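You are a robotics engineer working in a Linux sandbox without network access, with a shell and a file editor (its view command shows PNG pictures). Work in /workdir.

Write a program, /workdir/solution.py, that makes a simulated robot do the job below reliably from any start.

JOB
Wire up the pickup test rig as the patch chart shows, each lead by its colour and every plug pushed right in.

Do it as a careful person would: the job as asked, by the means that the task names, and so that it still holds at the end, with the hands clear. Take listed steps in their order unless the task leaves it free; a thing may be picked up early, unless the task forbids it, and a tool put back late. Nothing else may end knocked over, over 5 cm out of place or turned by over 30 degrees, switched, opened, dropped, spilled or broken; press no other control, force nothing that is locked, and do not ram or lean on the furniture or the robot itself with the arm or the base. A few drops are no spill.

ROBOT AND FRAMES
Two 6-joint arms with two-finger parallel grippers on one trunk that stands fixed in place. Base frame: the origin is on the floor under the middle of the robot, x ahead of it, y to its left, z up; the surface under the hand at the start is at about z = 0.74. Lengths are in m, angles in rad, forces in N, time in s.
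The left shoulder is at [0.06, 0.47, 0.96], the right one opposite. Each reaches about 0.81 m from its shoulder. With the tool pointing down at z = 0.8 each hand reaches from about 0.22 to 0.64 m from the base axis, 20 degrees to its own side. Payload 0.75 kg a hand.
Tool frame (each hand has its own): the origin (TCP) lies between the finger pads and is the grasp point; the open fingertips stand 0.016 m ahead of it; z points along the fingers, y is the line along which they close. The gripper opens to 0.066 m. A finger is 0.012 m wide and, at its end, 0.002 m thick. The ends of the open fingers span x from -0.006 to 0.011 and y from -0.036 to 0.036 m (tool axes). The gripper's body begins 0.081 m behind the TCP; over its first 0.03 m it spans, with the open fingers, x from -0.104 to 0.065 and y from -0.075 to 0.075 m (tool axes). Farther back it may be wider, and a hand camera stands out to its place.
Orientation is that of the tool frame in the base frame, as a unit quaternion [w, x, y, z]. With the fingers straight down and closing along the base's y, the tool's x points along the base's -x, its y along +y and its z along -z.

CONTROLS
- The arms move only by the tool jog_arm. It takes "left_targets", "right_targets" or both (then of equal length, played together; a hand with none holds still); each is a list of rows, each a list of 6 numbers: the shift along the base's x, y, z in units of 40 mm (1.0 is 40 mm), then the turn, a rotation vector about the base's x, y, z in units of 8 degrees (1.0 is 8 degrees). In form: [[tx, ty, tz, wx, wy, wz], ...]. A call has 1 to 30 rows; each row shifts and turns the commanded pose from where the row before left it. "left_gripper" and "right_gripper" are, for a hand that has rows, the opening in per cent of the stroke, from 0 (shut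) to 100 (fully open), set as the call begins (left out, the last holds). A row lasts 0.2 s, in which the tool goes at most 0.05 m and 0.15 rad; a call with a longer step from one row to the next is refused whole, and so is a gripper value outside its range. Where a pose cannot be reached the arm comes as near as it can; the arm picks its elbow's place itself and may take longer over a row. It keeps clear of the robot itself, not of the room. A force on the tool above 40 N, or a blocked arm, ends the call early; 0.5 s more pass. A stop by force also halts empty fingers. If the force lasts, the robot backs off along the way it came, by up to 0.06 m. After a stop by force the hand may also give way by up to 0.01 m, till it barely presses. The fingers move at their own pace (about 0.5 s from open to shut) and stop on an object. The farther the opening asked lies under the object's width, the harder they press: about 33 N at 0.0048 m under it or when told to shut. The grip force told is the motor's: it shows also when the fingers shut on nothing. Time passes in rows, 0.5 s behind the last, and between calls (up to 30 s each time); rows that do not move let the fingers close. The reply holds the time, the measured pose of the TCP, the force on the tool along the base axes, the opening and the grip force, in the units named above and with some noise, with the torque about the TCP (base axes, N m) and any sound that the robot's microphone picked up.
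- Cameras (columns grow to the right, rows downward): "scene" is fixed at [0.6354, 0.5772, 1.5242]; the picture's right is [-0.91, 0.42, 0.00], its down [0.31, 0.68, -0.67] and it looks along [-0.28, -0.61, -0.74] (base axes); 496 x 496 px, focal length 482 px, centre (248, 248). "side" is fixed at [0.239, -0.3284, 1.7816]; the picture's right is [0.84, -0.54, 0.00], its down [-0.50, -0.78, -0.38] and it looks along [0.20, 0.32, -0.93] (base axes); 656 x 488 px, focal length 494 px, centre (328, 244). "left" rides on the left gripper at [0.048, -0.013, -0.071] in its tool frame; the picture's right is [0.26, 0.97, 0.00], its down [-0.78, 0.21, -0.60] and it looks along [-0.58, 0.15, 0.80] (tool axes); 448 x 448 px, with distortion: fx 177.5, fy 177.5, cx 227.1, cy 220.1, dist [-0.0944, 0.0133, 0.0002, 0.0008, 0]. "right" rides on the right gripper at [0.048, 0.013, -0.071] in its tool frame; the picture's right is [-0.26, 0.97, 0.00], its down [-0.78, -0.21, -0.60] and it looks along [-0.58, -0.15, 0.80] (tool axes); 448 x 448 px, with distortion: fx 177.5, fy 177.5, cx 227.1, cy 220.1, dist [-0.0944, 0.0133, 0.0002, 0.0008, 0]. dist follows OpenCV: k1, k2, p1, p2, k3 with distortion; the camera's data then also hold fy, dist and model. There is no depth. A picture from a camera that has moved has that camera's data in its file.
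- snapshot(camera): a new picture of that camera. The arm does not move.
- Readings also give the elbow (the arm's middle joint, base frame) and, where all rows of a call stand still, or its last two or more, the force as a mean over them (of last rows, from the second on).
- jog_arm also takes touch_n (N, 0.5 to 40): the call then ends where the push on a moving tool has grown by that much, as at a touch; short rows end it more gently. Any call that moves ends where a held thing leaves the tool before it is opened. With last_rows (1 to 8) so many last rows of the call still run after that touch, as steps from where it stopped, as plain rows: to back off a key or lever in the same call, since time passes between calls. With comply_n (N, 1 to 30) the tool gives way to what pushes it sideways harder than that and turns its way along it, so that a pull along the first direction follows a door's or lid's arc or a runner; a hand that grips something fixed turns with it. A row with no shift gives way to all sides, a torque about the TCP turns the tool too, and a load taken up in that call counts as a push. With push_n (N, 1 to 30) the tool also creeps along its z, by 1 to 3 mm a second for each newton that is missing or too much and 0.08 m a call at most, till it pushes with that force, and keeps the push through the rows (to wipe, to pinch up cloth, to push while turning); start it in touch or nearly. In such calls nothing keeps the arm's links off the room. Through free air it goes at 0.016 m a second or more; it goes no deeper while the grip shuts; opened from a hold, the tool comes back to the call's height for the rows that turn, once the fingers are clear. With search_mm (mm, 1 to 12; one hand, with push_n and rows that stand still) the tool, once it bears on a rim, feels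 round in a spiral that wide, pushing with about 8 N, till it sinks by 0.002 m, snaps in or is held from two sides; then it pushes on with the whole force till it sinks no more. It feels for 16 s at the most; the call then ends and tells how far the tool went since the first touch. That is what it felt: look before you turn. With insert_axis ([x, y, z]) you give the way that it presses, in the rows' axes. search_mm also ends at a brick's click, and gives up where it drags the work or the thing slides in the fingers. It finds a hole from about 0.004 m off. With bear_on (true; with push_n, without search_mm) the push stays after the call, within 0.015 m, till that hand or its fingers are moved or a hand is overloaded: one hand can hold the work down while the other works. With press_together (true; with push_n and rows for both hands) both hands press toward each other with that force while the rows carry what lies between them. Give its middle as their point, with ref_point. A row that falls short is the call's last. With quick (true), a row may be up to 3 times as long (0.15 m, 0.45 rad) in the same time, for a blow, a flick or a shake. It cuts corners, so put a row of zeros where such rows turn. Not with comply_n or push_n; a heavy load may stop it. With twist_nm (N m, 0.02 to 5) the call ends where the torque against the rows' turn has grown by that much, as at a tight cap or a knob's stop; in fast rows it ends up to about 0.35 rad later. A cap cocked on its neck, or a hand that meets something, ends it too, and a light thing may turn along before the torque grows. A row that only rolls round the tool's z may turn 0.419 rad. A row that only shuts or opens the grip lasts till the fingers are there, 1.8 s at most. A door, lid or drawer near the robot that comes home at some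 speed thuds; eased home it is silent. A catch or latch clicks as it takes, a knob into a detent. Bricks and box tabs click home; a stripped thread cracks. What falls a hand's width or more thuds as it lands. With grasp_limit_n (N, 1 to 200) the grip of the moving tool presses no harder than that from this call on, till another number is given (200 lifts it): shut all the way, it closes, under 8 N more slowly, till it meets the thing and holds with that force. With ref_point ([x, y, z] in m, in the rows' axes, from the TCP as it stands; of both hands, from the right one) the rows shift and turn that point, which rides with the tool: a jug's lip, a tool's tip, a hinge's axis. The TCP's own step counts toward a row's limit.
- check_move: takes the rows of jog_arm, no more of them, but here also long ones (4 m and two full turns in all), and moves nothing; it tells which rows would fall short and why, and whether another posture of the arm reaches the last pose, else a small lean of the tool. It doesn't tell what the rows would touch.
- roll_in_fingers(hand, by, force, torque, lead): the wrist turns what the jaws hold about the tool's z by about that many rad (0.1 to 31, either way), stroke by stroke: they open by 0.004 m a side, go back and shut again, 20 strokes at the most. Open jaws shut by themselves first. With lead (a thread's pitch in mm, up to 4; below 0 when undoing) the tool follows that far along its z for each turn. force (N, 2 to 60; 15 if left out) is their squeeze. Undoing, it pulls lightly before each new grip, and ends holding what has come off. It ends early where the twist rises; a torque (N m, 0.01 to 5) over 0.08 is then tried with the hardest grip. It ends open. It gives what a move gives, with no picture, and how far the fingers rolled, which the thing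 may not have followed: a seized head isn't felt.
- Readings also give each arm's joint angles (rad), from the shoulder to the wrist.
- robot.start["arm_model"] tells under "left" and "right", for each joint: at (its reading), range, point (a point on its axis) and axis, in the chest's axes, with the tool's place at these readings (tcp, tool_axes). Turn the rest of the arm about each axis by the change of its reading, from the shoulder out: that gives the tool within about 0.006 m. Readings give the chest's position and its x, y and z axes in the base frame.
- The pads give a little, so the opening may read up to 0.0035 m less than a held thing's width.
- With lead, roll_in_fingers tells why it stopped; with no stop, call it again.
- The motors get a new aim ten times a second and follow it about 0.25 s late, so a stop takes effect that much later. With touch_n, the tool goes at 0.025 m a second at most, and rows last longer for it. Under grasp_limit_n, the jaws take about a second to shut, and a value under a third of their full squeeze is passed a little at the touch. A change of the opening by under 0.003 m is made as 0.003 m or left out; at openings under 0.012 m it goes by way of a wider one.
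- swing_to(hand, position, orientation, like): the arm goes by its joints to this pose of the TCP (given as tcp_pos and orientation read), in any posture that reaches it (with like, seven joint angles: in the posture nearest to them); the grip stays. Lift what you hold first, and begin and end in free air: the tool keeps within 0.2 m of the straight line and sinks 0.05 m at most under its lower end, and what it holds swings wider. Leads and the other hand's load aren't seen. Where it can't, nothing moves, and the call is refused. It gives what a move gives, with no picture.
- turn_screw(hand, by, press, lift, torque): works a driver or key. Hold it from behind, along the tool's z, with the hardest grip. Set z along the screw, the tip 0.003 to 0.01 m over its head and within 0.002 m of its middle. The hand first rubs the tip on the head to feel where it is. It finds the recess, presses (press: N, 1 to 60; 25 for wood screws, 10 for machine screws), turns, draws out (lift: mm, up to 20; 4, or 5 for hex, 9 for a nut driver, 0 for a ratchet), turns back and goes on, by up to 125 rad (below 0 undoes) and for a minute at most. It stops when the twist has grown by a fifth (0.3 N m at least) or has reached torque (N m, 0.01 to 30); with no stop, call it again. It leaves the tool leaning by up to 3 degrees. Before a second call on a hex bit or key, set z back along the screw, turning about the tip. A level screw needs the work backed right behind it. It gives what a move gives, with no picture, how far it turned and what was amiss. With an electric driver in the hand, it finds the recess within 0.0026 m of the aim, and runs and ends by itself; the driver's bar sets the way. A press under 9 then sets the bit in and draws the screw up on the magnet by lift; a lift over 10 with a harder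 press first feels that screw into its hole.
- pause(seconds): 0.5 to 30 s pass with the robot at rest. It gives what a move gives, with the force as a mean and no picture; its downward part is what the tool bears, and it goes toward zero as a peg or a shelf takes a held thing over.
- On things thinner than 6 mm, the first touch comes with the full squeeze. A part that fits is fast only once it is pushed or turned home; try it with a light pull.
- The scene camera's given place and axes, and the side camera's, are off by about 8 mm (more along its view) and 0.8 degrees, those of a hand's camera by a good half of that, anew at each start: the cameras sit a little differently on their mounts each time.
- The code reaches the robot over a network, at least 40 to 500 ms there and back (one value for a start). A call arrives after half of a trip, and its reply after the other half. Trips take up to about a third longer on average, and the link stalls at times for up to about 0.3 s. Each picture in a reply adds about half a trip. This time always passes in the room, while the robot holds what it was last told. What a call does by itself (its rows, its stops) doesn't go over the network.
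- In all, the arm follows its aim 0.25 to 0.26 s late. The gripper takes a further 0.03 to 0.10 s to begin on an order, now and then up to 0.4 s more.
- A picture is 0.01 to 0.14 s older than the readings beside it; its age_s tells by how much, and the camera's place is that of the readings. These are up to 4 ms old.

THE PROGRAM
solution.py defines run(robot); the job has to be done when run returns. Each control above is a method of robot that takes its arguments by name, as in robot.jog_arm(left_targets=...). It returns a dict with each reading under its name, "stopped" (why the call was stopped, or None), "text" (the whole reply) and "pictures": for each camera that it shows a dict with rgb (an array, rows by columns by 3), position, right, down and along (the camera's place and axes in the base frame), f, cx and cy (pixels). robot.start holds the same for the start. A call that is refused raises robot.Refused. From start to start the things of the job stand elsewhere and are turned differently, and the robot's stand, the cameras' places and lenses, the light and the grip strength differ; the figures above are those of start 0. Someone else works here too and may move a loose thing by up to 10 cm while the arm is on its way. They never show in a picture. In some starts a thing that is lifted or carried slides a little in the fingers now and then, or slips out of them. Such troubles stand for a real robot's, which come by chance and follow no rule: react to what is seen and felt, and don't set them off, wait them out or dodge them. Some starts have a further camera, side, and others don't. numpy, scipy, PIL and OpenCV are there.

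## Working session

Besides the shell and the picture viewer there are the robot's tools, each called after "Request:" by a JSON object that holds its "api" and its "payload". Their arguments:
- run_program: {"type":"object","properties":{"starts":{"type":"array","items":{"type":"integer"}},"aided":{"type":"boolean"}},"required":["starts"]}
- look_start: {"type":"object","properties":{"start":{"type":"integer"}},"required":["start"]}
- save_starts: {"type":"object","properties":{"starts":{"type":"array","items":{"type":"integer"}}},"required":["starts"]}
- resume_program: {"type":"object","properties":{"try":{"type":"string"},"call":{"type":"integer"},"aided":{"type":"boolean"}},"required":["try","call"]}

Start 0 reads:
clock: 0.0
left_tcp_pos: [0.3329, 0.1209, 1.0389]
left_orientation: [-0.004, 0.002, 1.0, 0.004]
left_force: [0.4, -0.4, 0.4]
left_ft_torque: [-0.01, 0.04, -0.04]
left_gripper_width: 0.066
left_grasp_force: 0.0
left_joint angles: [0.906, 0.3, 0.0, 1.237, 0.003, 1.614, 0.902]
left_elbow: [0.1501, 0.3552, 1.2289]
right_tcp_pos: [0.3343, -0.1157, 1.0492]
right_orientation: [-0.003, 0.0, 1.0, -0.005]
right_force: [0.3, 0.5, -0.4]
right_ft_torque: [0.0, -0.04, -0.03]
right_gripper_width: 0.066
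right_grasp_force: 0.1
right_joint angles: [0.913, 0.323, 0.0, 1.171, 0.0, 1.662, 0.911]
right_elbow: [0.1529, -0.35, 1.2261]
chest position: [-0.0, -0.0001, 0.9601]
chest axes: [[1.0, 0.0, 0.0], [0.0, 1.0, 0.0], [0.0, 0.0, 1.0]]
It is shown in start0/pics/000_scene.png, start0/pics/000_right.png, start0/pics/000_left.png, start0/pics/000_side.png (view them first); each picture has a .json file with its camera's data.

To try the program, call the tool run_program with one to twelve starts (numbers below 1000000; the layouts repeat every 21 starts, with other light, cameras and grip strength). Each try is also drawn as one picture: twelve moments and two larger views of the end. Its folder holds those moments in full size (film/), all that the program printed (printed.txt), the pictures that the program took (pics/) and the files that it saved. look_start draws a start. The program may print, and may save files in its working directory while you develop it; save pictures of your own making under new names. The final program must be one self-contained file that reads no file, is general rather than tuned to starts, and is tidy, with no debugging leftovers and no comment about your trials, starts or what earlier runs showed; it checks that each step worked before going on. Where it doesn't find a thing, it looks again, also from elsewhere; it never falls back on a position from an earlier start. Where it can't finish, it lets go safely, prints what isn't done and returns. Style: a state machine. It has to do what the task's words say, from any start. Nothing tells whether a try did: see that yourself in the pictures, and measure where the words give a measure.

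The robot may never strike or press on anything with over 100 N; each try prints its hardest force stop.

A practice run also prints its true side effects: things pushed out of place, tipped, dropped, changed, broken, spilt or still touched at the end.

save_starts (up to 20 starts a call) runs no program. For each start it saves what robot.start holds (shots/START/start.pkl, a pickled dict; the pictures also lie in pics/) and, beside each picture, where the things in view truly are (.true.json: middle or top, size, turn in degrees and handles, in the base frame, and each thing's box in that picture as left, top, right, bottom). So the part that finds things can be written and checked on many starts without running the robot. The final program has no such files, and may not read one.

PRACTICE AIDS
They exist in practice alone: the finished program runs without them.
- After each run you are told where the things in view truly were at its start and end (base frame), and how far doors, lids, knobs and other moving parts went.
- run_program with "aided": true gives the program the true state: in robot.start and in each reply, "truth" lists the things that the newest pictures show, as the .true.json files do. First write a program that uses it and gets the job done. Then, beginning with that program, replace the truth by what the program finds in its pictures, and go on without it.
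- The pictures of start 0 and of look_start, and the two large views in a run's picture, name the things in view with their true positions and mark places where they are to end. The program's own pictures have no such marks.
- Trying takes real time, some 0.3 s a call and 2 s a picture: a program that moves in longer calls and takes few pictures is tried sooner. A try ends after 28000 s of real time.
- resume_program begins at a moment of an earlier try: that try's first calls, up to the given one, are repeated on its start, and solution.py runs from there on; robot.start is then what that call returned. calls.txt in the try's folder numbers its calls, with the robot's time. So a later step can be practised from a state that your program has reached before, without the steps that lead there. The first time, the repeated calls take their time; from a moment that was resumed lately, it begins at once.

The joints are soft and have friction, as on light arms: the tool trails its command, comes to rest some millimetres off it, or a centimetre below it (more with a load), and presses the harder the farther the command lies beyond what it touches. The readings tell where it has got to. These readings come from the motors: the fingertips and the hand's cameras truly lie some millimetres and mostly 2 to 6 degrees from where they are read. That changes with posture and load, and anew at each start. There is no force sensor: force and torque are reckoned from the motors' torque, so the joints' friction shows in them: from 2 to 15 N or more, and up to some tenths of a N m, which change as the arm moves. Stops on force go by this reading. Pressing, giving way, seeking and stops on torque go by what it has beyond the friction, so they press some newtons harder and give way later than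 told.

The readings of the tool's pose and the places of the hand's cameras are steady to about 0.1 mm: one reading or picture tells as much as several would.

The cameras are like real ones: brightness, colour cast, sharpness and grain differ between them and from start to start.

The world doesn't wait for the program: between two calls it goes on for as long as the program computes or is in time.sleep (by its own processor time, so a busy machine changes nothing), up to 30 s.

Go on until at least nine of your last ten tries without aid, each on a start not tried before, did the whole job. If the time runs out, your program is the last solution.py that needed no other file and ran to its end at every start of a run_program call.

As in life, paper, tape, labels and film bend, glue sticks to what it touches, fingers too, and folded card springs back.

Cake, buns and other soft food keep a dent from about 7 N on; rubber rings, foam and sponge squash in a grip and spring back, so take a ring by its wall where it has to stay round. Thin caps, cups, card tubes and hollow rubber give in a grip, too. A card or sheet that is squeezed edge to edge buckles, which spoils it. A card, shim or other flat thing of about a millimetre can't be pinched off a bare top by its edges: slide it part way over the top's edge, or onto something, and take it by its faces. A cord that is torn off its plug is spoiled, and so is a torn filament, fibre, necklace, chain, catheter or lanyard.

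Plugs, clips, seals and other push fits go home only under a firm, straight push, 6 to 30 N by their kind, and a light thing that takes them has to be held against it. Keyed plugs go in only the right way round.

```bash
cd /workdir && ls -laR . | head -60 && for f in start0/pics/*.json; do echo $f; cat $f; echo; done; nproc; free -g; python3 -c "import cv2, numpy, scipy; print(cv2.__version__, numpy.__version__, scipy.__version__)"; pip list 2>/dev/null
```

```text
.:
total 16
drwxr-xr-x  4 agent agent 4096 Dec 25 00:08 .
drwxr-xr-x 22 root  root  4096 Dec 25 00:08 ..
drwxr-xr-x  2 agent agent 4096 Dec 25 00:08 pics
drwxr-xr-x  3 agent agent 4096 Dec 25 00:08 start0

./pics:
total 8
drwxr-xr-x 2 agent agent 4096 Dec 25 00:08 .
drwxr-xr-x 4 agent agent 4096 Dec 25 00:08 ..

./start0:
total 12
drwxr-xr-x 3 agent agent 4096 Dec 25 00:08 .
drwxr-xr-x 4 agent agent 4096 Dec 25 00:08 ..
drwxr-xr-x 2 agent agent 4096 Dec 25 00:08 pics

./start0/pics:
total 1232
drwxr-xr-x 2 agent agent   4096 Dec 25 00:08 .
drwxr-xr-x 3 agent agent   4096 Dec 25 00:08 ..
-rw-r--r-- 1 agent agent    275 Jan  1  1970 000_left.json
-rw-r--r-- 1 agent agent 241284 Jan  1  1970 000_left.png
-rw-r--r-- 1 agent agent    276 Jan  1  1970 000_right.json
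-rw-r--r-- 1 agent agent 246407 Jan  1  1970 000_right.png
-rw-r--r-- 1 agent agent    196 Jan  1  1970 000_scene.json
-rw-r--r-- 1 agent agent 327473 Jan  1  1970 000_scene.png
-rw-r--r-- 1 agent agent    195 Jan  1  1970 000_side.json
-rw-r--r-- 1 agent agent 417151 Jan  1  1970 000_side.png
start0/pics/000_left.json
{"position": [0.2856, 0.1071, 1.1099], "right": [-0.2546, 0.967, 0.0091], "down": [0.7804, 0.1999, 0.5924], "along": [0.5711, 0.1579, -0.8055], "f": 177.5, "cx": 227.1, "cy": 220.1, "fy": 177.5, "dist": [-0.0944, 0.0133, 0.0002, 0.0008, 0], "model": "radial", "age_s": 0.114}
start0/pics/000_right.json
{"position": [0.2869, -0.1035, 1.1206], "right": [0.2546, 0.967, -0.0117], "down": [0.7794, -0.1981, 0.5945], "along": [0.5725, -0.1605, -0.804], "f": 177.5, "cx": 227.1, "cy": 220.1, "fy": 177.5, "dist": [-0.0944, 0.0133, 0.0002, 0.0008, 0], "model": "radial", "age_s": 0.14}
start0/pics/000_scene.json
{"position": [0.6354, 0.5772, 1.5242], "right": [-0.9082, 0.4186, 0.0], "down": [0.3119, 0.6766, -0.667], "along": [-0.2792, -0.6058, -0.745], "f": 482.4, "cx": 248.0, "cy": 248.0, "age_s": 0.136}
start0/pics/000_side.json
{"position": [0.239, -0.3284, 1.7816], "right": [0.8433, -0.5374, 0.0], "down": [-0.4971, -0.7801, -0.38], "along": [0.2042, 0.3204, -0.925], "f": 493.8, "cx": 328.0, "cy": 244.0, "age_s": 0.123}
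2
               total        used        free      shared  buff/cache   available
Mem:               3           0           3           0           0           3
Swap:              0           0           0
4.12.0 2.3.5 1.16.1
```

View /workdir/start0/pics/000_scene.png

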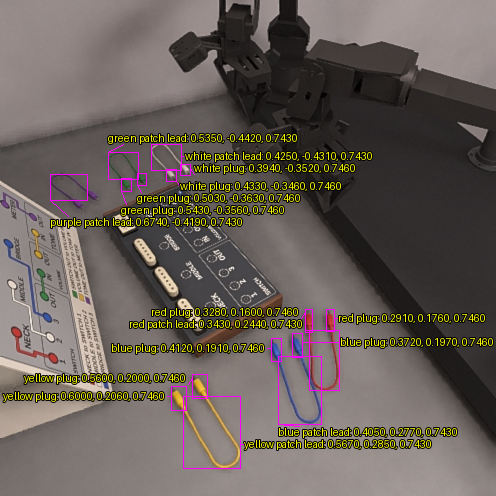

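View /workdir/start0/pics/000_right.png

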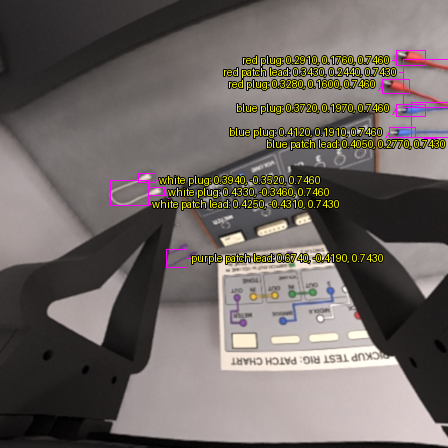

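View /workdir/start0/pics/000_left.png

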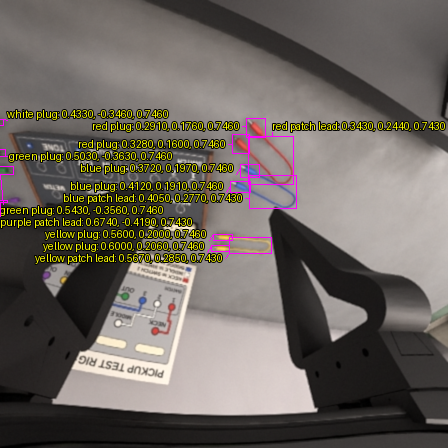

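View /workdir/start0/pics/000_side.png

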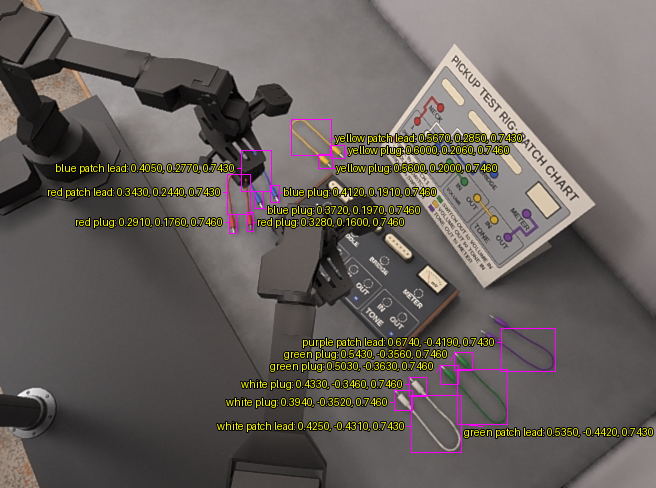

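Request:
{"api": "save_starts", "payload": {"starts": [0,1,2,3,4,5,6,7,8,9,10,11,12,13,14,15,16,17,18,19]}}

```text
shots/0: start.pkl, pics/000_scene.true.json, pics/000_right.true.json, pics/000_left.true.json, pics/000_side.true.json
shots/1: start.pkl, pics/000_scene.true.json, pics/000_right.true.json, pics/000_left.true.json, pics/000_side.true.json
shots/2: start.pkl, pics/000_scene.true.json, pics/000_right.true.json, pics/000_left.true.json, pics/000_side.true.json
shots/3: start.pkl, pics/000_scene.true.json, pics/000_right.true.json, pics/000_left.true.json, pics/000_side.true.json
shots/4: start.pkl, pics/000_scene.true.json, pics/000_right.true.json, pics/000_left.true.json, pics/000_side.true.json
shots/5: start.pkl, pics/000_scene.true.json, pics/000_right.true.json, pics/000_left.true.json, pics/000_side.true.json
shots/6: start.pkl, pics/000_scene.true.json, pics/000_right.true.json, pics/000_left.true.json, pics/000_side.true.json
shots/7: start.pkl, pics/000_scene.true.json, pics/000_right.true.json, pics/000_left.true.json, pics/000_side.true.json
shots/8: start.pkl, pics/000_scene.true.json, pics/000_right.true.json, pics/000_left.true.json, pics/000_side.true.json
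shots/9: start.pkl, pics/000_scene.true.json, pics/000_right.true.json, pics/000_left.true.json, pics/000_side.true.json
shots/10: start.pkl, pics/000_scene.true.json, pics/000_right.true.json, pics/000_left.true.json, pics/000_side.true.json
shots/11: start.pkl, pics/000_scene.true.json, pics/000_right.true.json, pics/000_left.true.json, pics/000_side.true.json
shots/12: start.pkl, pics/000_scene.true.json, pics/000_right.true.json, pics/000_left.true.json, pics/000_side.true.json
shots/13: start.pkl, pics/000_scene.true.json, pics/000_right.true.json, pics/000_left.true.json, pics/000_side.true.json
shots/14: start.pkl, pics/000_scene.true.json, pics/000_right.true.json, pics/000_left.true.json, pics/000_side.true.json
shots/15: start.pkl, pics/000_scene.true.json, pics/000_right.true.json, pics/000_left.true.json, pics/000_side.true.json
shots/16: start.pkl, pics/000_scene.true.json, pics/000_right.true.json, pics/000_left.true.json, pics/000_side.true.json
shots/17: start.pkl, pics/000_scene.true.json, pics/000_right.true.json, pics/000_left.true.json, pics/000_side.true.json
shots/18: start.pkl, pics/000_scene.true.json, pics/000_right.true.json, pics/000_left.true.json, pics/000_side.true.json
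shots/19: start.pkl, pics/000_scene.true.json, pics/000_right.true.json, pics/000_left.true.json, pics/000_side.true.json
```

```bash
cd /workdir && ls -R shots/0 && for f in shots/0/pics/*.true.json; do echo $f; cat $f; echo; done; python3 -c "
import pickle
d=pickle.load(open('shots/0/start.pkl','rb'))
for k,v in d.items():
    if k=='pictures':
        for c,p in v.items():
            print(c,{a:(b if a!='rgb' else b.shape) for a,b in p.items()})
    else: print(k,repr(v))
"
```

```text
shots/0:
pics
start.pkl

shots/0/pics:
000_left.json
000_left.png
000_left.true.json
000_right.json
000_right.png
000_right.true.json
000_scene.json
000_scene.png
000_scene.true.json
000_side.json
000_side.png
000_side.true.json
shots/0/pics/000_left.true.json
{"time_s": 0.0, "things": [{"name": "red patch lead", "centre": [0.343, 0.244, 0.743], "corners": [[0.3, 0.197, 0.746], [0.337, 0.181, 0.746], [0.377, 0.279, 0.742], [0.35, 0.291, 0.742]], "top_z": 0.746, "box": [248, 136, 293, 184]}, {"name": "red plug", "centre": [0.291, 0.176, 0.746], "size": [0.012, 0.012, 0.048], "yaw": 67.0, "tilt": 90, "foot_top_z": [0.74, 0.752], "box": [246, 118, 265, 137]}, {"name": "red plug", "centre": [0.328, 0.16, 0.746], "size": [0.012, 0.012, 0.048], "yaw": 66.0, "tilt": 90, "foot_top_z": [0.74, 0.752], "box": [232, 134, 249, 153]}, {"name": "white patch lead", "centre": [0.425, -0.431, 0.743], "corners": [[0.397, -0.375, 0.746], [0.414, -0.479, 0.742], [0.446, -0.472, 0.742], [0.437, -0.369, 0.746]], "top_z": 0.746}, {"name": "white plug", "centre": [0.394, -0.352, 0.746], "size": [0.012, 0.012, 0.048], "yaw": 98.0, "tilt": 90, "foot_top_z": [0.74, 0.752]}, {"name": "white plug", "centre": [0.433, -0.346, 0.746], "size": [0.012, 0.012, 0.048], "yaw": 98.0, "tilt": 90, "foot_top_z": [0.74, 0.752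], "box": [-4, 119, 3, 125]}, {"name": "blue patch lead", "centre": [0.405, 0.277, 0.743], "corners": [[0.376, 0.22, 0.746], [0.416, 0.214, 0.746], [0.427, 0.323, 0.742], [0.398, 0.327, 0.742]], "top_z": 0.746, "box": [249, 175, 296, 208]}, {"name": "blue plug", "centre": [0.372, 0.197, 0.746], "size": [0.012, 0.012, 0.048], "yaw": 82.0, "tilt": 90, "foot_top_z": [0.74, 0.752], "box": [240, 164, 259, 177]}, {"name": "blue plug", "centre": [0.412, 0.191, 0.746], "size": [0.012, 0.012, 0.048], "yaw": 81.0, "tilt": 90, "foot_top_z": [0.74, 0.752], "box": [230, 181, 250, 192]}, {"name": "green patch lead", "centre": [0.535, -0.442, 0.743], "corners": [[0.507, -0.385, 0.746], [0.525, -0.489, 0.742], [0.556, -0.482, 0.742], [0.546, -0.379, 0.746]], "top_z": 0.746}, {"name": "green plug", "centre": [0.503, -0.363, 0.746], "size": [0.012, 0.012, 0.048], "yaw": 98.0, "tilt": 90, "foot_top_z": [0.74, 0.752], "box": [-5, 149, 5, 156]}, {"name": "green plug", "centre": [0.543, -0.356, 0.746], "size": [0.012, 0.012, 0.048], "yaw": 99.0, "tilt": 90, "foot_top_z": [0.74, 0.752], "box": [-6, 166, 13, 174]}, {"name": "yellow patch lead", "centre": [0.567, 0.285, 0.743], "corners": [[0.545, 0.333, 0.742], [0.557, 0.222, 0.746], [0.597, 0.228, 0.746], [0.574, 0.336, 0.742]], "top_z": 0.746, "box": [229, 237, 271, 253]}, {"name": "yellow plug", "centre": [0.56, 0.2, 0.746], "size": [0.012, 0.012, 0.048], "yaw": 99.0, "tilt": 90, "foot_top_z": [0.74, 0.752], "box": [213, 234, 232, 240]}, {"name": "yellow plug", "centre": [0.6, 0.206, 0.746], "size": [0.012, 0.012, 0.048], "yaw": 98.0, "tilt": 90, "foot_top_z": [0.74, 0.752], "box": [211, 245, 229, 251]}, {"name": "purple patch lead", "centre": [0.674, -0.419, 0.743], "corners": [[0.633, -0.372, 0.746], [0.678, -0.465, 0.742], [0.706, -0.454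, 0.742], [0.67, -0.356, 0.746]], "top_z": 0.746, "box": [-6, 200, 7, 202]}]}
shots/0/pics/000_right.true.json
{"time_s": 0.0, "things": [{"name": "red patch lead", "centre": [0.343, 0.244, 0.743], "corners": [[0.3, 0.197, 0.746], [0.337, 0.181, 0.746], [0.377, 0.279, 0.742], [0.35, 0.291, 0.742]], "top_z": 0.746, "box": [403, 59, 459, 107]}, {"name": "red plug", "centre": [0.291, 0.176, 0.746], "size": [0.012, 0.012, 0.048], "yaw": 67.0, "tilt": 90, "foot_top_z": [0.74, 0.752], "box": [396, 50, 425, 65]}, {"name": "red plug", "centre": [0.328, 0.16, 0.746], "size": [0.012, 0.012, 0.048], "yaw": 66.0, "tilt": 90, "foot_top_z": [0.74, 0.752], "box": [382, 79, 409, 93]}, {"name": "white patch lead", "centre": [0.425, -0.431, 0.743], "corners": [[0.397, -0.375, 0.746], [0.414, -0.479, 0.742], [0.446, -0.472, 0.742], [0.437, -0.369, 0.746]], "top_z": 0.746, "box": [110, 180, 148, 205]}, {"name": "white plug", "centre": [0.394, -0.352, 0.746], "size": [0.012, 0.012, 0.048], "yaw": 98.0, "tilt": 90, "foot_top_z": [0.74, 0.752], "box": [138, 173, 155, 182]}, {"name": "white plug", "centre": [0.433, -0.346, 0.746], "size": [0.012, 0.012, 0.048], "yaw": 98.0, "tilt": 90, "foot_top_z": [0.74, 0.752], "box": [148, 187, 164, 195]}, {"name": "blue patch lead", "centre": [0.405, 0.277, 0.743], "corners": [[0.376, 0.22, 0.746], [0.416, 0.214, 0.746], [0.427, 0.323, 0.742], [0.398, 0.327, 0.742]], "top_z": 0.746, "box": [411, 102, 461, 137]}, {"name": "blue plug", "centre": [0.372, 0.197, 0.746], "size": [0.012, 0.012, 0.048], "yaw": 82.0, "tilt": 90, "foot_top_z": [0.74, 0.752], "box": [396, 104, 425, 116]}, {"name": "blue plug", "centre": [0.412, 0.191, 0.746], "size": [0.012, 0.012, 0.048], "yaw": 81.0, "tilt": 90, "foot_top_z": [0.74, 0.752], "box": [389, 127, 415, 137]}, {"name": "green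 patch lead", "centre": [0.535, -0.442, 0.743], "corners": [[0.507, -0.385, 0.746], [0.525, -0.489, 0.742], [0.556, -0.482, 0.742], [0.546, -0.379, 0.746]], "top_z": 0.746}, {"name": "green plug", "centre": [0.503, -0.363, 0.746], "size": [0.012, 0.012, 0.048], "yaw": 98.0, "tilt": 90, "foot_top_z": [0.74, 0.752]}, {"name": "green plug", "centre": [0.543, -0.356, 0.746], "size": [0.012, 0.012, 0.048], "yaw": 99.0, "tilt": 90, "foot_top_z": [0.74, 0.752]}, {"name": "yellow patch lead", "centre": [0.567, 0.285, 0.743], "corners": [[0.545, 0.333, 0.742], [0.557, 0.222, 0.746], [0.597, 0.228, 0.746], [0.574, 0.336, 0.742]], "top_z": 0.746}, {"name": "yellow plug", "centre": [0.56, 0.2, 0.746], "size": [0.012, 0.012, 0.048], "yaw": 99.0, "tilt": 90, "foot_top_z": [0.74, 0.752]}, {"name": "yellow plug", "centre": [0.6, 0.206, 0.746], "size": [0.012, 0.012, 0.048], "yaw": 98.0, "tilt": 90, "foot_top_z": [0.74, 0.752]}, {"name": "purple patch lead", "centre": [0.674, -0.419, 0.743], "corners": [[0.633, -0.372, 0.746], [0.678, -0.465, 0.742], [0.706, -0.454, 0.742], [0.67, -0.356, 0.746]], "top_z": 0.746, "box": [166, 249, 187, 267]}]}
shots/0/pics/000_scene.true.json
{"time_s": 0.0, "things": [{"name": "red patch lead", "centre": [0.343, 0.244, 0.743], "corners": [[0.3, 0.197, 0.746], [0.337, 0.181, 0.746], [0.377, 0.279, 0.742], [0.35, 0.291, 0.742]], "top_z": 0.746, "box": [309, 330, 339, 390]}, {"name": "red plug", "centre": [0.291, 0.176, 0.746], "size": [0.012, 0.012, 0.048], "yaw": 67.0, "tilt": 90, "foot_top_z": [0.74, 0.752], "box": [326, 309, 334, 331]}, {"name": "red plug", "centre": [0.328, 0.16, 0.746], "size": [0.012, 0.012, 0.048], "yaw": 66.0, "tilt": 90, "foot_top_z": [0.74, 0.752], "box": [305, 309, 312, 332]}, {"name": "white patch lead", "centre": [0.425, -0.431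, 0.743], "corners": [[0.397, -0.375, 0.746], [0.414, -0.479, 0.742], [0.446, -0.472, 0.742], [0.437, -0.369, 0.746]], "top_z": 0.746, "box": [151, 144, 181, 170]}, {"name": "white plug", "centre": [0.394, -0.352, 0.746], "size": [0.012, 0.012, 0.048], "yaw": 98.0, "tilt": 90, "foot_top_z": [0.74, 0.752], "box": [180, 164, 190, 175]}, {"name": "white plug", "centre": [0.433, -0.346, 0.746], "size": [0.012, 0.012, 0.048], "yaw": 98.0, "tilt": 90, "foot_top_z": [0.74, 0.752], "box": [166, 169, 176, 181]}, {"name": "blue patch lead", "centre": [0.405, 0.277, 0.743], "corners": [[0.376, 0.22, 0.746], [0.416, 0.214, 0.746], [0.427, 0.323, 0.742], [0.398, 0.327, 0.742]], "top_z": 0.746, "box": [278, 356, 321, 424]}, {"name": "blue plug", "centre": [0.372, 0.197, 0.746], "size": [0.012, 0.012, 0.048], "yaw": 82.0, "tilt": 90, "foot_top_z": [0.74, 0.752], "box": [292, 333, 302, 357]}, {"name": "blue plug", "centre": [0.412, 0.191, 0.746], "size": [0.012, 0.012, 0.048], "yaw": 81.0, "tilt": 90, "foot_top_z": [0.74, 0.752], "box": [271, 338, 281, 361]}, {"name": "green patch lead", "centre": [0.535, -0.442, 0.743], "corners": [[0.507, -0.385, 0.746], [0.525, -0.489, 0.742], [0.556, -0.482, 0.742], [0.546, -0.379, 0.746]], "top_z": 0.746, "box": [108, 152, 138, 179]}, {"name": "green plug", "centre": [0.503, -0.363, 0.746], "size": [0.012, 0.012, 0.048], "yaw": 98.0, "tilt": 90, "foot_top_z": [0.74, 0.752], "box": [137, 173, 146, 185]}, {"name": "green plug", "centre": [0.543, -0.356, 0.746], "size": [0.012, 0.012, 0.048], "yaw": 99.0, "tilt": 90, "foot_top_z": [0.74, 0.752], "box": [121, 178, 131, 191]}, {"name": "yellow patch lead", "centre": [0.567, 0.285, 0.743], "corners": [[0.545, 0.333, 0.742], [0.557, 0.222, 0.746], [0.597, 0.228, 0.746], [0.574, 0.336, 0.742]], "top_z": 0.746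, "box": [183, 396, 240, 468]}, {"name": "yellow plug", "centre": [0.56, 0.2, 0.746], "size": [0.012, 0.012, 0.048], "yaw": 99.0, "tilt": 90, "foot_top_z": [0.74, 0.752], "box": [192, 374, 207, 398]}, {"name": "yellow plug", "centre": [0.6, 0.206, 0.746], "size": [0.012, 0.012, 0.048], "yaw": 98.0, "tilt": 90, "foot_top_z": [0.74, 0.752], "box": [171, 386, 186, 410]}, {"name": "purple patch lead", "centre": [0.674, -0.419, 0.743], "corners": [[0.633, -0.372, 0.746], [0.678, -0.465, 0.742], [0.706, -0.454, 0.742], [0.67, -0.356, 0.746]], "top_z": 0.746, "box": [50, 174, 87, 200]}]}
shots/0/pics/000_side.true.json
{"time_s": 0.0, "things": [{"name": "red patch lead", "centre": [0.343, 0.244, 0.743], "corners": [[0.3, 0.197, 0.746], [0.337, 0.181, 0.746], [0.377, 0.279, 0.742], [0.35, 0.291, 0.742]], "top_z": 0.746, "box": [227, 174, 250, 214]}, {"name": "red plug", "centre": [0.291, 0.176, 0.746], "size": [0.012, 0.012, 0.048], "yaw": 67.0, "tilt": 90, "foot_top_z": [0.74, 0.752], "box": [229, 214, 236, 233]}, {"name": "red plug", "centre": [0.328, 0.16, 0.746], "size": [0.012, 0.012, 0.048], "yaw": 66.0, "tilt": 90, "foot_top_z": [0.74, 0.752], "box": [247, 212, 253, 231]}, {"name": "white patch lead", "centre": [0.425, -0.431, 0.743], "corners": [[0.397, -0.375, 0.746], [0.414, -0.479, 0.742], [0.446, -0.472, 0.742], [0.437, -0.369, 0.746]], "top_z": 0.746, "box": [411, 395, 461, 452]}, {"name": "white plug", "centre": [0.394, -0.352, 0.746], "size": [0.012, 0.012, 0.048], "yaw": 98.0, "tilt": 90, "foot_top_z": [0.74, 0.752], "box": [394, 390, 412, 410]}, {"name": "white plug", "centre": [0.433, -0.346, 0.746], "size": [0.012, 0.012, 0.048], "yaw": 98.0, "tilt": 90, "foot_top_z": [0.74, 0.752], "box": [409, 377, 426, 396]}, {"name": "blue patch lead", "centre": [0.405, 0.277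, 0.743], "corners": [[0.376, 0.22, 0.746], [0.416, 0.214, 0.746], [0.427, 0.323, 0.742], [0.398, 0.327, 0.742]], "top_z": 0.746, "box": [241, 150, 271, 191]}, {"name": "blue plug", "centre": [0.372, 0.197, 0.746], "size": [0.012, 0.012, 0.048], "yaw": 82.0, "tilt": 90, "foot_top_z": [0.74, 0.752], "box": [254, 191, 263, 208]}, {"name": "blue plug", "centre": [0.412, 0.191, 0.746], "size": [0.012, 0.012, 0.048], "yaw": 81.0, "tilt": 90, "foot_top_z": [0.74, 0.752], "box": [270, 185, 279, 202]}, {"name": "green patch lead", "centre": [0.535, -0.442, 0.743], "corners": [[0.507, -0.385, 0.746], [0.525, -0.489, 0.742], [0.556, -0.482, 0.742], [0.546, -0.379, 0.746]], "top_z": 0.746, "box": [457, 369, 507, 424]}, {"name": "green plug", "centre": [0.503, -0.363, 0.746], "size": [0.012, 0.012, 0.048], "yaw": 98.0, "tilt": 90, "foot_top_z": [0.74, 0.752], "box": [440, 365, 458, 384]}, {"name": "green plug", "centre": [0.543, -0.356, 0.746], "size": [0.012, 0.012, 0.048], "yaw": 99.0, "tilt": 90, "foot_top_z": [0.74, 0.752], "box": [454, 352, 472, 370]}, {"name": "yellow patch lead", "centre": [0.567, 0.285, 0.743], "corners": [[0.545, 0.333, 0.742], [0.557, 0.222, 0.746], [0.597, 0.228, 0.746], [0.574, 0.336, 0.742]], "top_z": 0.746, "box": [291, 119, 331, 155]}, {"name": "yellow plug", "centre": [0.56, 0.2, 0.746], "size": [0.012, 0.012, 0.048], "yaw": 99.0, "tilt": 90, "foot_top_z": [0.74, 0.752], "box": [318, 154, 332, 168]}, {"name": "yellow plug", "centre": [0.6, 0.206, 0.746], "size": [0.012, 0.012, 0.048], "yaw": 98.0, "tilt": 90, "foot_top_z": [0.74, 0.752], "box": [330, 145, 344, 158]}, {"name": "purple patch lead", "centre": [0.674, -0.419, 0.743], "corners": [[0.633, -0.372, 0.746], [0.678, -0.465, 0.742], [0.706, -0.454, 0.742], [0.67, -0.356, 0.746]], "top_z": 0.746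, "box": [501, 328, 555, 371]}]}
stopped None
text 'clock: 0.0\nleft_tcp_pos: [0.3329, 0.1209, 1.0389]\nleft_orientation: [-0.004, 0.002, 1.0, 0.004]\nleft_force: [0.4, -0.4, 0.4]\nleft_ft_torque: [-0.01, 0.04, -0.04]\nleft_gripper_width: 0.066\nleft_grasp_force: 0.0\nleft_joint angles: [0.906, 0.3, 0.0, 1.237, 0.003, 1.614, 0.902]\nleft_elbow: [0.1501, 0.3552, 1.2289]\nright_tcp_pos: [0.3343, -0.1157, 1.0492]\nright_orientation: [-0.003, 0.0, 1.0, -0.005]\nright_force: [0.3, 0.5, -0.4]\nright_ft_torque: [0.0, -0.04, -0.03]\nright_gripper_width: 0.066\nright_grasp_force: 0.1\nright_joint angles: [0.913, 0.323, 0.0, 1.171, 0.0, 1.662, 0.911]\nright_elbow: [0.1529, -0.35, 1.2261]\nchest position: [-0.0, -0.0001, 0.9601]\nchest axes: [[1.0, 0.0, 0.0], [0.0, 1.0, 0.0], [0.0, 0.0, 1.0]]'
clock 0.0
left_tcp_pos [0.3329, 0.1209, 1.0389]
left_orientation [-0.004, 0.002, 1.0, 0.004]
left_force [0.4, -0.4, 0.4]
left_ft_torque [-0.01, 0.04, -0.04]
left_gripper_width 0.066
left_grasp_force 0.0
left_joint angles [0.906, 0.3, 0.0, 1.237, 0.003, 1.614, 0.902]
left_elbow [0.1501, 0.3552, 1.2289]
right_tcp_pos [0.3343, -0.1157, 1.0492]
right_orientation [-0.003, 0.0, 1.0, -0.005]
right_force [0.3, 0.5, -0.4]
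right_ft_torque [0.0, -0.04, -0.03]
right_gripper_width 0.066
right_grasp_force 0.1
right_joint angles [0.913, 0.323, 0.0, 1.171, 0.0, 1.662, 0.911]
right_elbow [0.1529, -0.35, 1.2261]
chest position [-0.0, -0.0001, 0.9601]
chest axes [[1.0, 0.0, 0.0], [0.0, 1.0, 0.0], [0.0, 0.0, 1.0]]
scene {'position': array([0.6354, 0.5772, 1.5242]), 'right': array([-0.9082,  0.4186,  0.    ]), 'down': array([ 0.3119,  0.6766, -0.667 ]), 'along': array([-0.2792, -0.6058, -0.745 ]), 'f': 482.4, 'cx': 248.0, 'cy': 248.0, 'age_s': 0.136, 'rgb': (496, 496, 3)}
right {'position': array([ 0.2869, -0.1035,  1.1206]), 'right': array([ 0.2546,  0.967 , -0.0117]), 'down': array([ 0.7794, -0.1981,  0.5945]), 'along': array([ 0.5725, -0.1605, -0.804 ]), 'f': 177.5, 'cx': 227.1, 'cy': 220.1, 'fy': 177.5, 'dist': array([-0.0944,  0.0133,  0.0002,  0.0008,  0.    ]), 'model': 'radial', 'age_s': 0.14, 'rgb': (448, 448, 3)}
left {'position': array([0.2856, 0.1071, 1.1099]), 'right': array([-0.2546,  0.967 ,  0.0091]), 'down': array([0.7804, 0.1999, 0.5924]), 'along': array([ 0.5711,  0.1579, -0.8055]), 'f': 177.5, 'cx': 227.1, 'cy': 220.1, 'fy': 177.5, 'dist': array([-0.0944,  0.0133,  0.0002,  0.0008,  0.    ]), 'model': 'radial', 'age_s': 0.114, 'rgb': (448, 448, 3)}
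side {'position': array([ 0.239 , -0.3284,  1.7816]), 'right': array([ 0.8433, -0.5374,  0.    ]), 'down': array([-0.4971, -0.7801, -0.38  ]), 'along': array([ 0.2042,  0.3204, -0.925 ]), 'f': 493.8, 'cx': 328.0, 'cy': 244.0, 'age_s': 0.123, 'rgb': (488, 656, 3)}
arm_model {'left': {'at': [0.90635, 0.30037, 0.0, 1.23831, 0.00279, 1.61443, 0.90286], 'range': [[-3.05433, 3.05433], [-1.81514, 1.22173], [0.0, 0.0], [0.03491, 3.10669], [-3.05433, 3.05433], [-1.8326, 2.19911], [-3.05433, 3.05433]], 'point': [[0.06, 0.47, -0.048], [0.06, 0.47, 0.0], [0.06, 0.47, 0.0], [0.1498, 0.3553, 0.2689], [0.2731, 0.198, 0.2754], [0.3347, 0.1193, 0.2786], [0.3337, 0.1201, 0.1739]], 'axis': [[0.0, 0.0, -1.0], [0.7872, 0.6166, 0.0], [0.0, 0.0, 0.0], [0.7872, 0.6166, 0.0], [-0.6163, 0.7868, -0.0321], [0.7873, 0.6166, -0.0027], [0.0092, -0.0073, 0.9999]], 'slides': [False, False, False, False, False, False, False], 'tcp': [0.3329, 0.1207, 0.0789], 'tool_axes': [[-1.0, 0.0027, 0.0084], [0.0028, 1.0, 0.0073], [-0.0084, 0.0073, -0.9999]]}, 'right': {'at': [0.91211, 0.32236, 0.0, 1.17112, -0.00052, 1.66086, 0.91159], 'range': [[-3.05433, 3.05433], [-1.81514, 1.22173], [0.0, 0.0], [0.03491, 3.10669], [-3.05433, 3.05433], [-1.8326, 2.19911], [-3.05433, 3.05433]], 'point': [[0.06, -0.47, -0.0481], [0.06, -0.47, 0.0], [0.06, -0.47, 0.0], [0.1528, -0.3502, 0.2657], [0.2748, -0.1925, 0.2811], [0.3358, -0.1136, 0.2888], [0.3351, -0.1147, 0.1841]], 'axis': [[0.0, 0.0, 1.0], [-0.7908, 0.6121, 0.0], [0.0, 0.0, 0.0], [-0.7908, 0.6121, 0.0], [0.6102, 0.7884, 0.0772], [-0.7908, 0.6121, -0.0006], [-0.0074, -0.0105, -0.9999]], 'slides': [False, False, False, False, False, False, False], 'tcp': [0.3344, -0.1157, 0.0891], 'tool_axes': [[-1.0, 0.0003, 0.0066], [0.0002, 0.9999, -0.0105], [-0.0066, -0.0105, -0.9999]]}}
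```

```bash
cd /workdir && mkdir -p v && cat > mont.py <<'EOF'
import sys, cv2, numpy as np
def mont(files, out, cols=2, scale=1.0, size=None):
    ims=[cv2.imread(f) if isinstance(f,str) else f for f in files]
    ims=[cv2.resize(i,None,fx=scale,fy=scale,interpolation=cv2.INTER_CUBIC if scale>1 else cv2.INTER_AREA) for i in ims]
    h=max(i.shape[0] for i in ims); w=max(i.shape[1] for i in ims)
    rows=(len(ims)+cols-1)//cols
    M=np.zeros((rows*h,cols*w,3),np.uint8)
    for k,i in enumerate(ims):
        M[(k//cols)*h:(k//cols)*h+i.shape[0],(k%cols)*w:(k%cols)*w+i.shape[1]]=i
        if isinstance(files[k],str):
            cv2.putText(M,'/'.join(files[k].split('/')[-3:]).replace('/pics','').replace('.png',''),((k%cols)*w+3,(k//cols)*h+12),0,0.42,(0,255,255),1)
    cv2.imwrite(out,M)
if __name__=='__main__':
    mont(sys.argv[4:],sys.argv[1],int(sys.argv[2]),float(sys.argv[3]))
EOF
python3 mont.py v/a.png 2 1.5 shots/0/pics/000_{scene,side,left,right}.png
python3 mont.py v/b.png 4 1 shots/{1,2,3,4,5,6,7,8,9,10,11,12}/pics/000_scene.png
```

```text
(no output)
```

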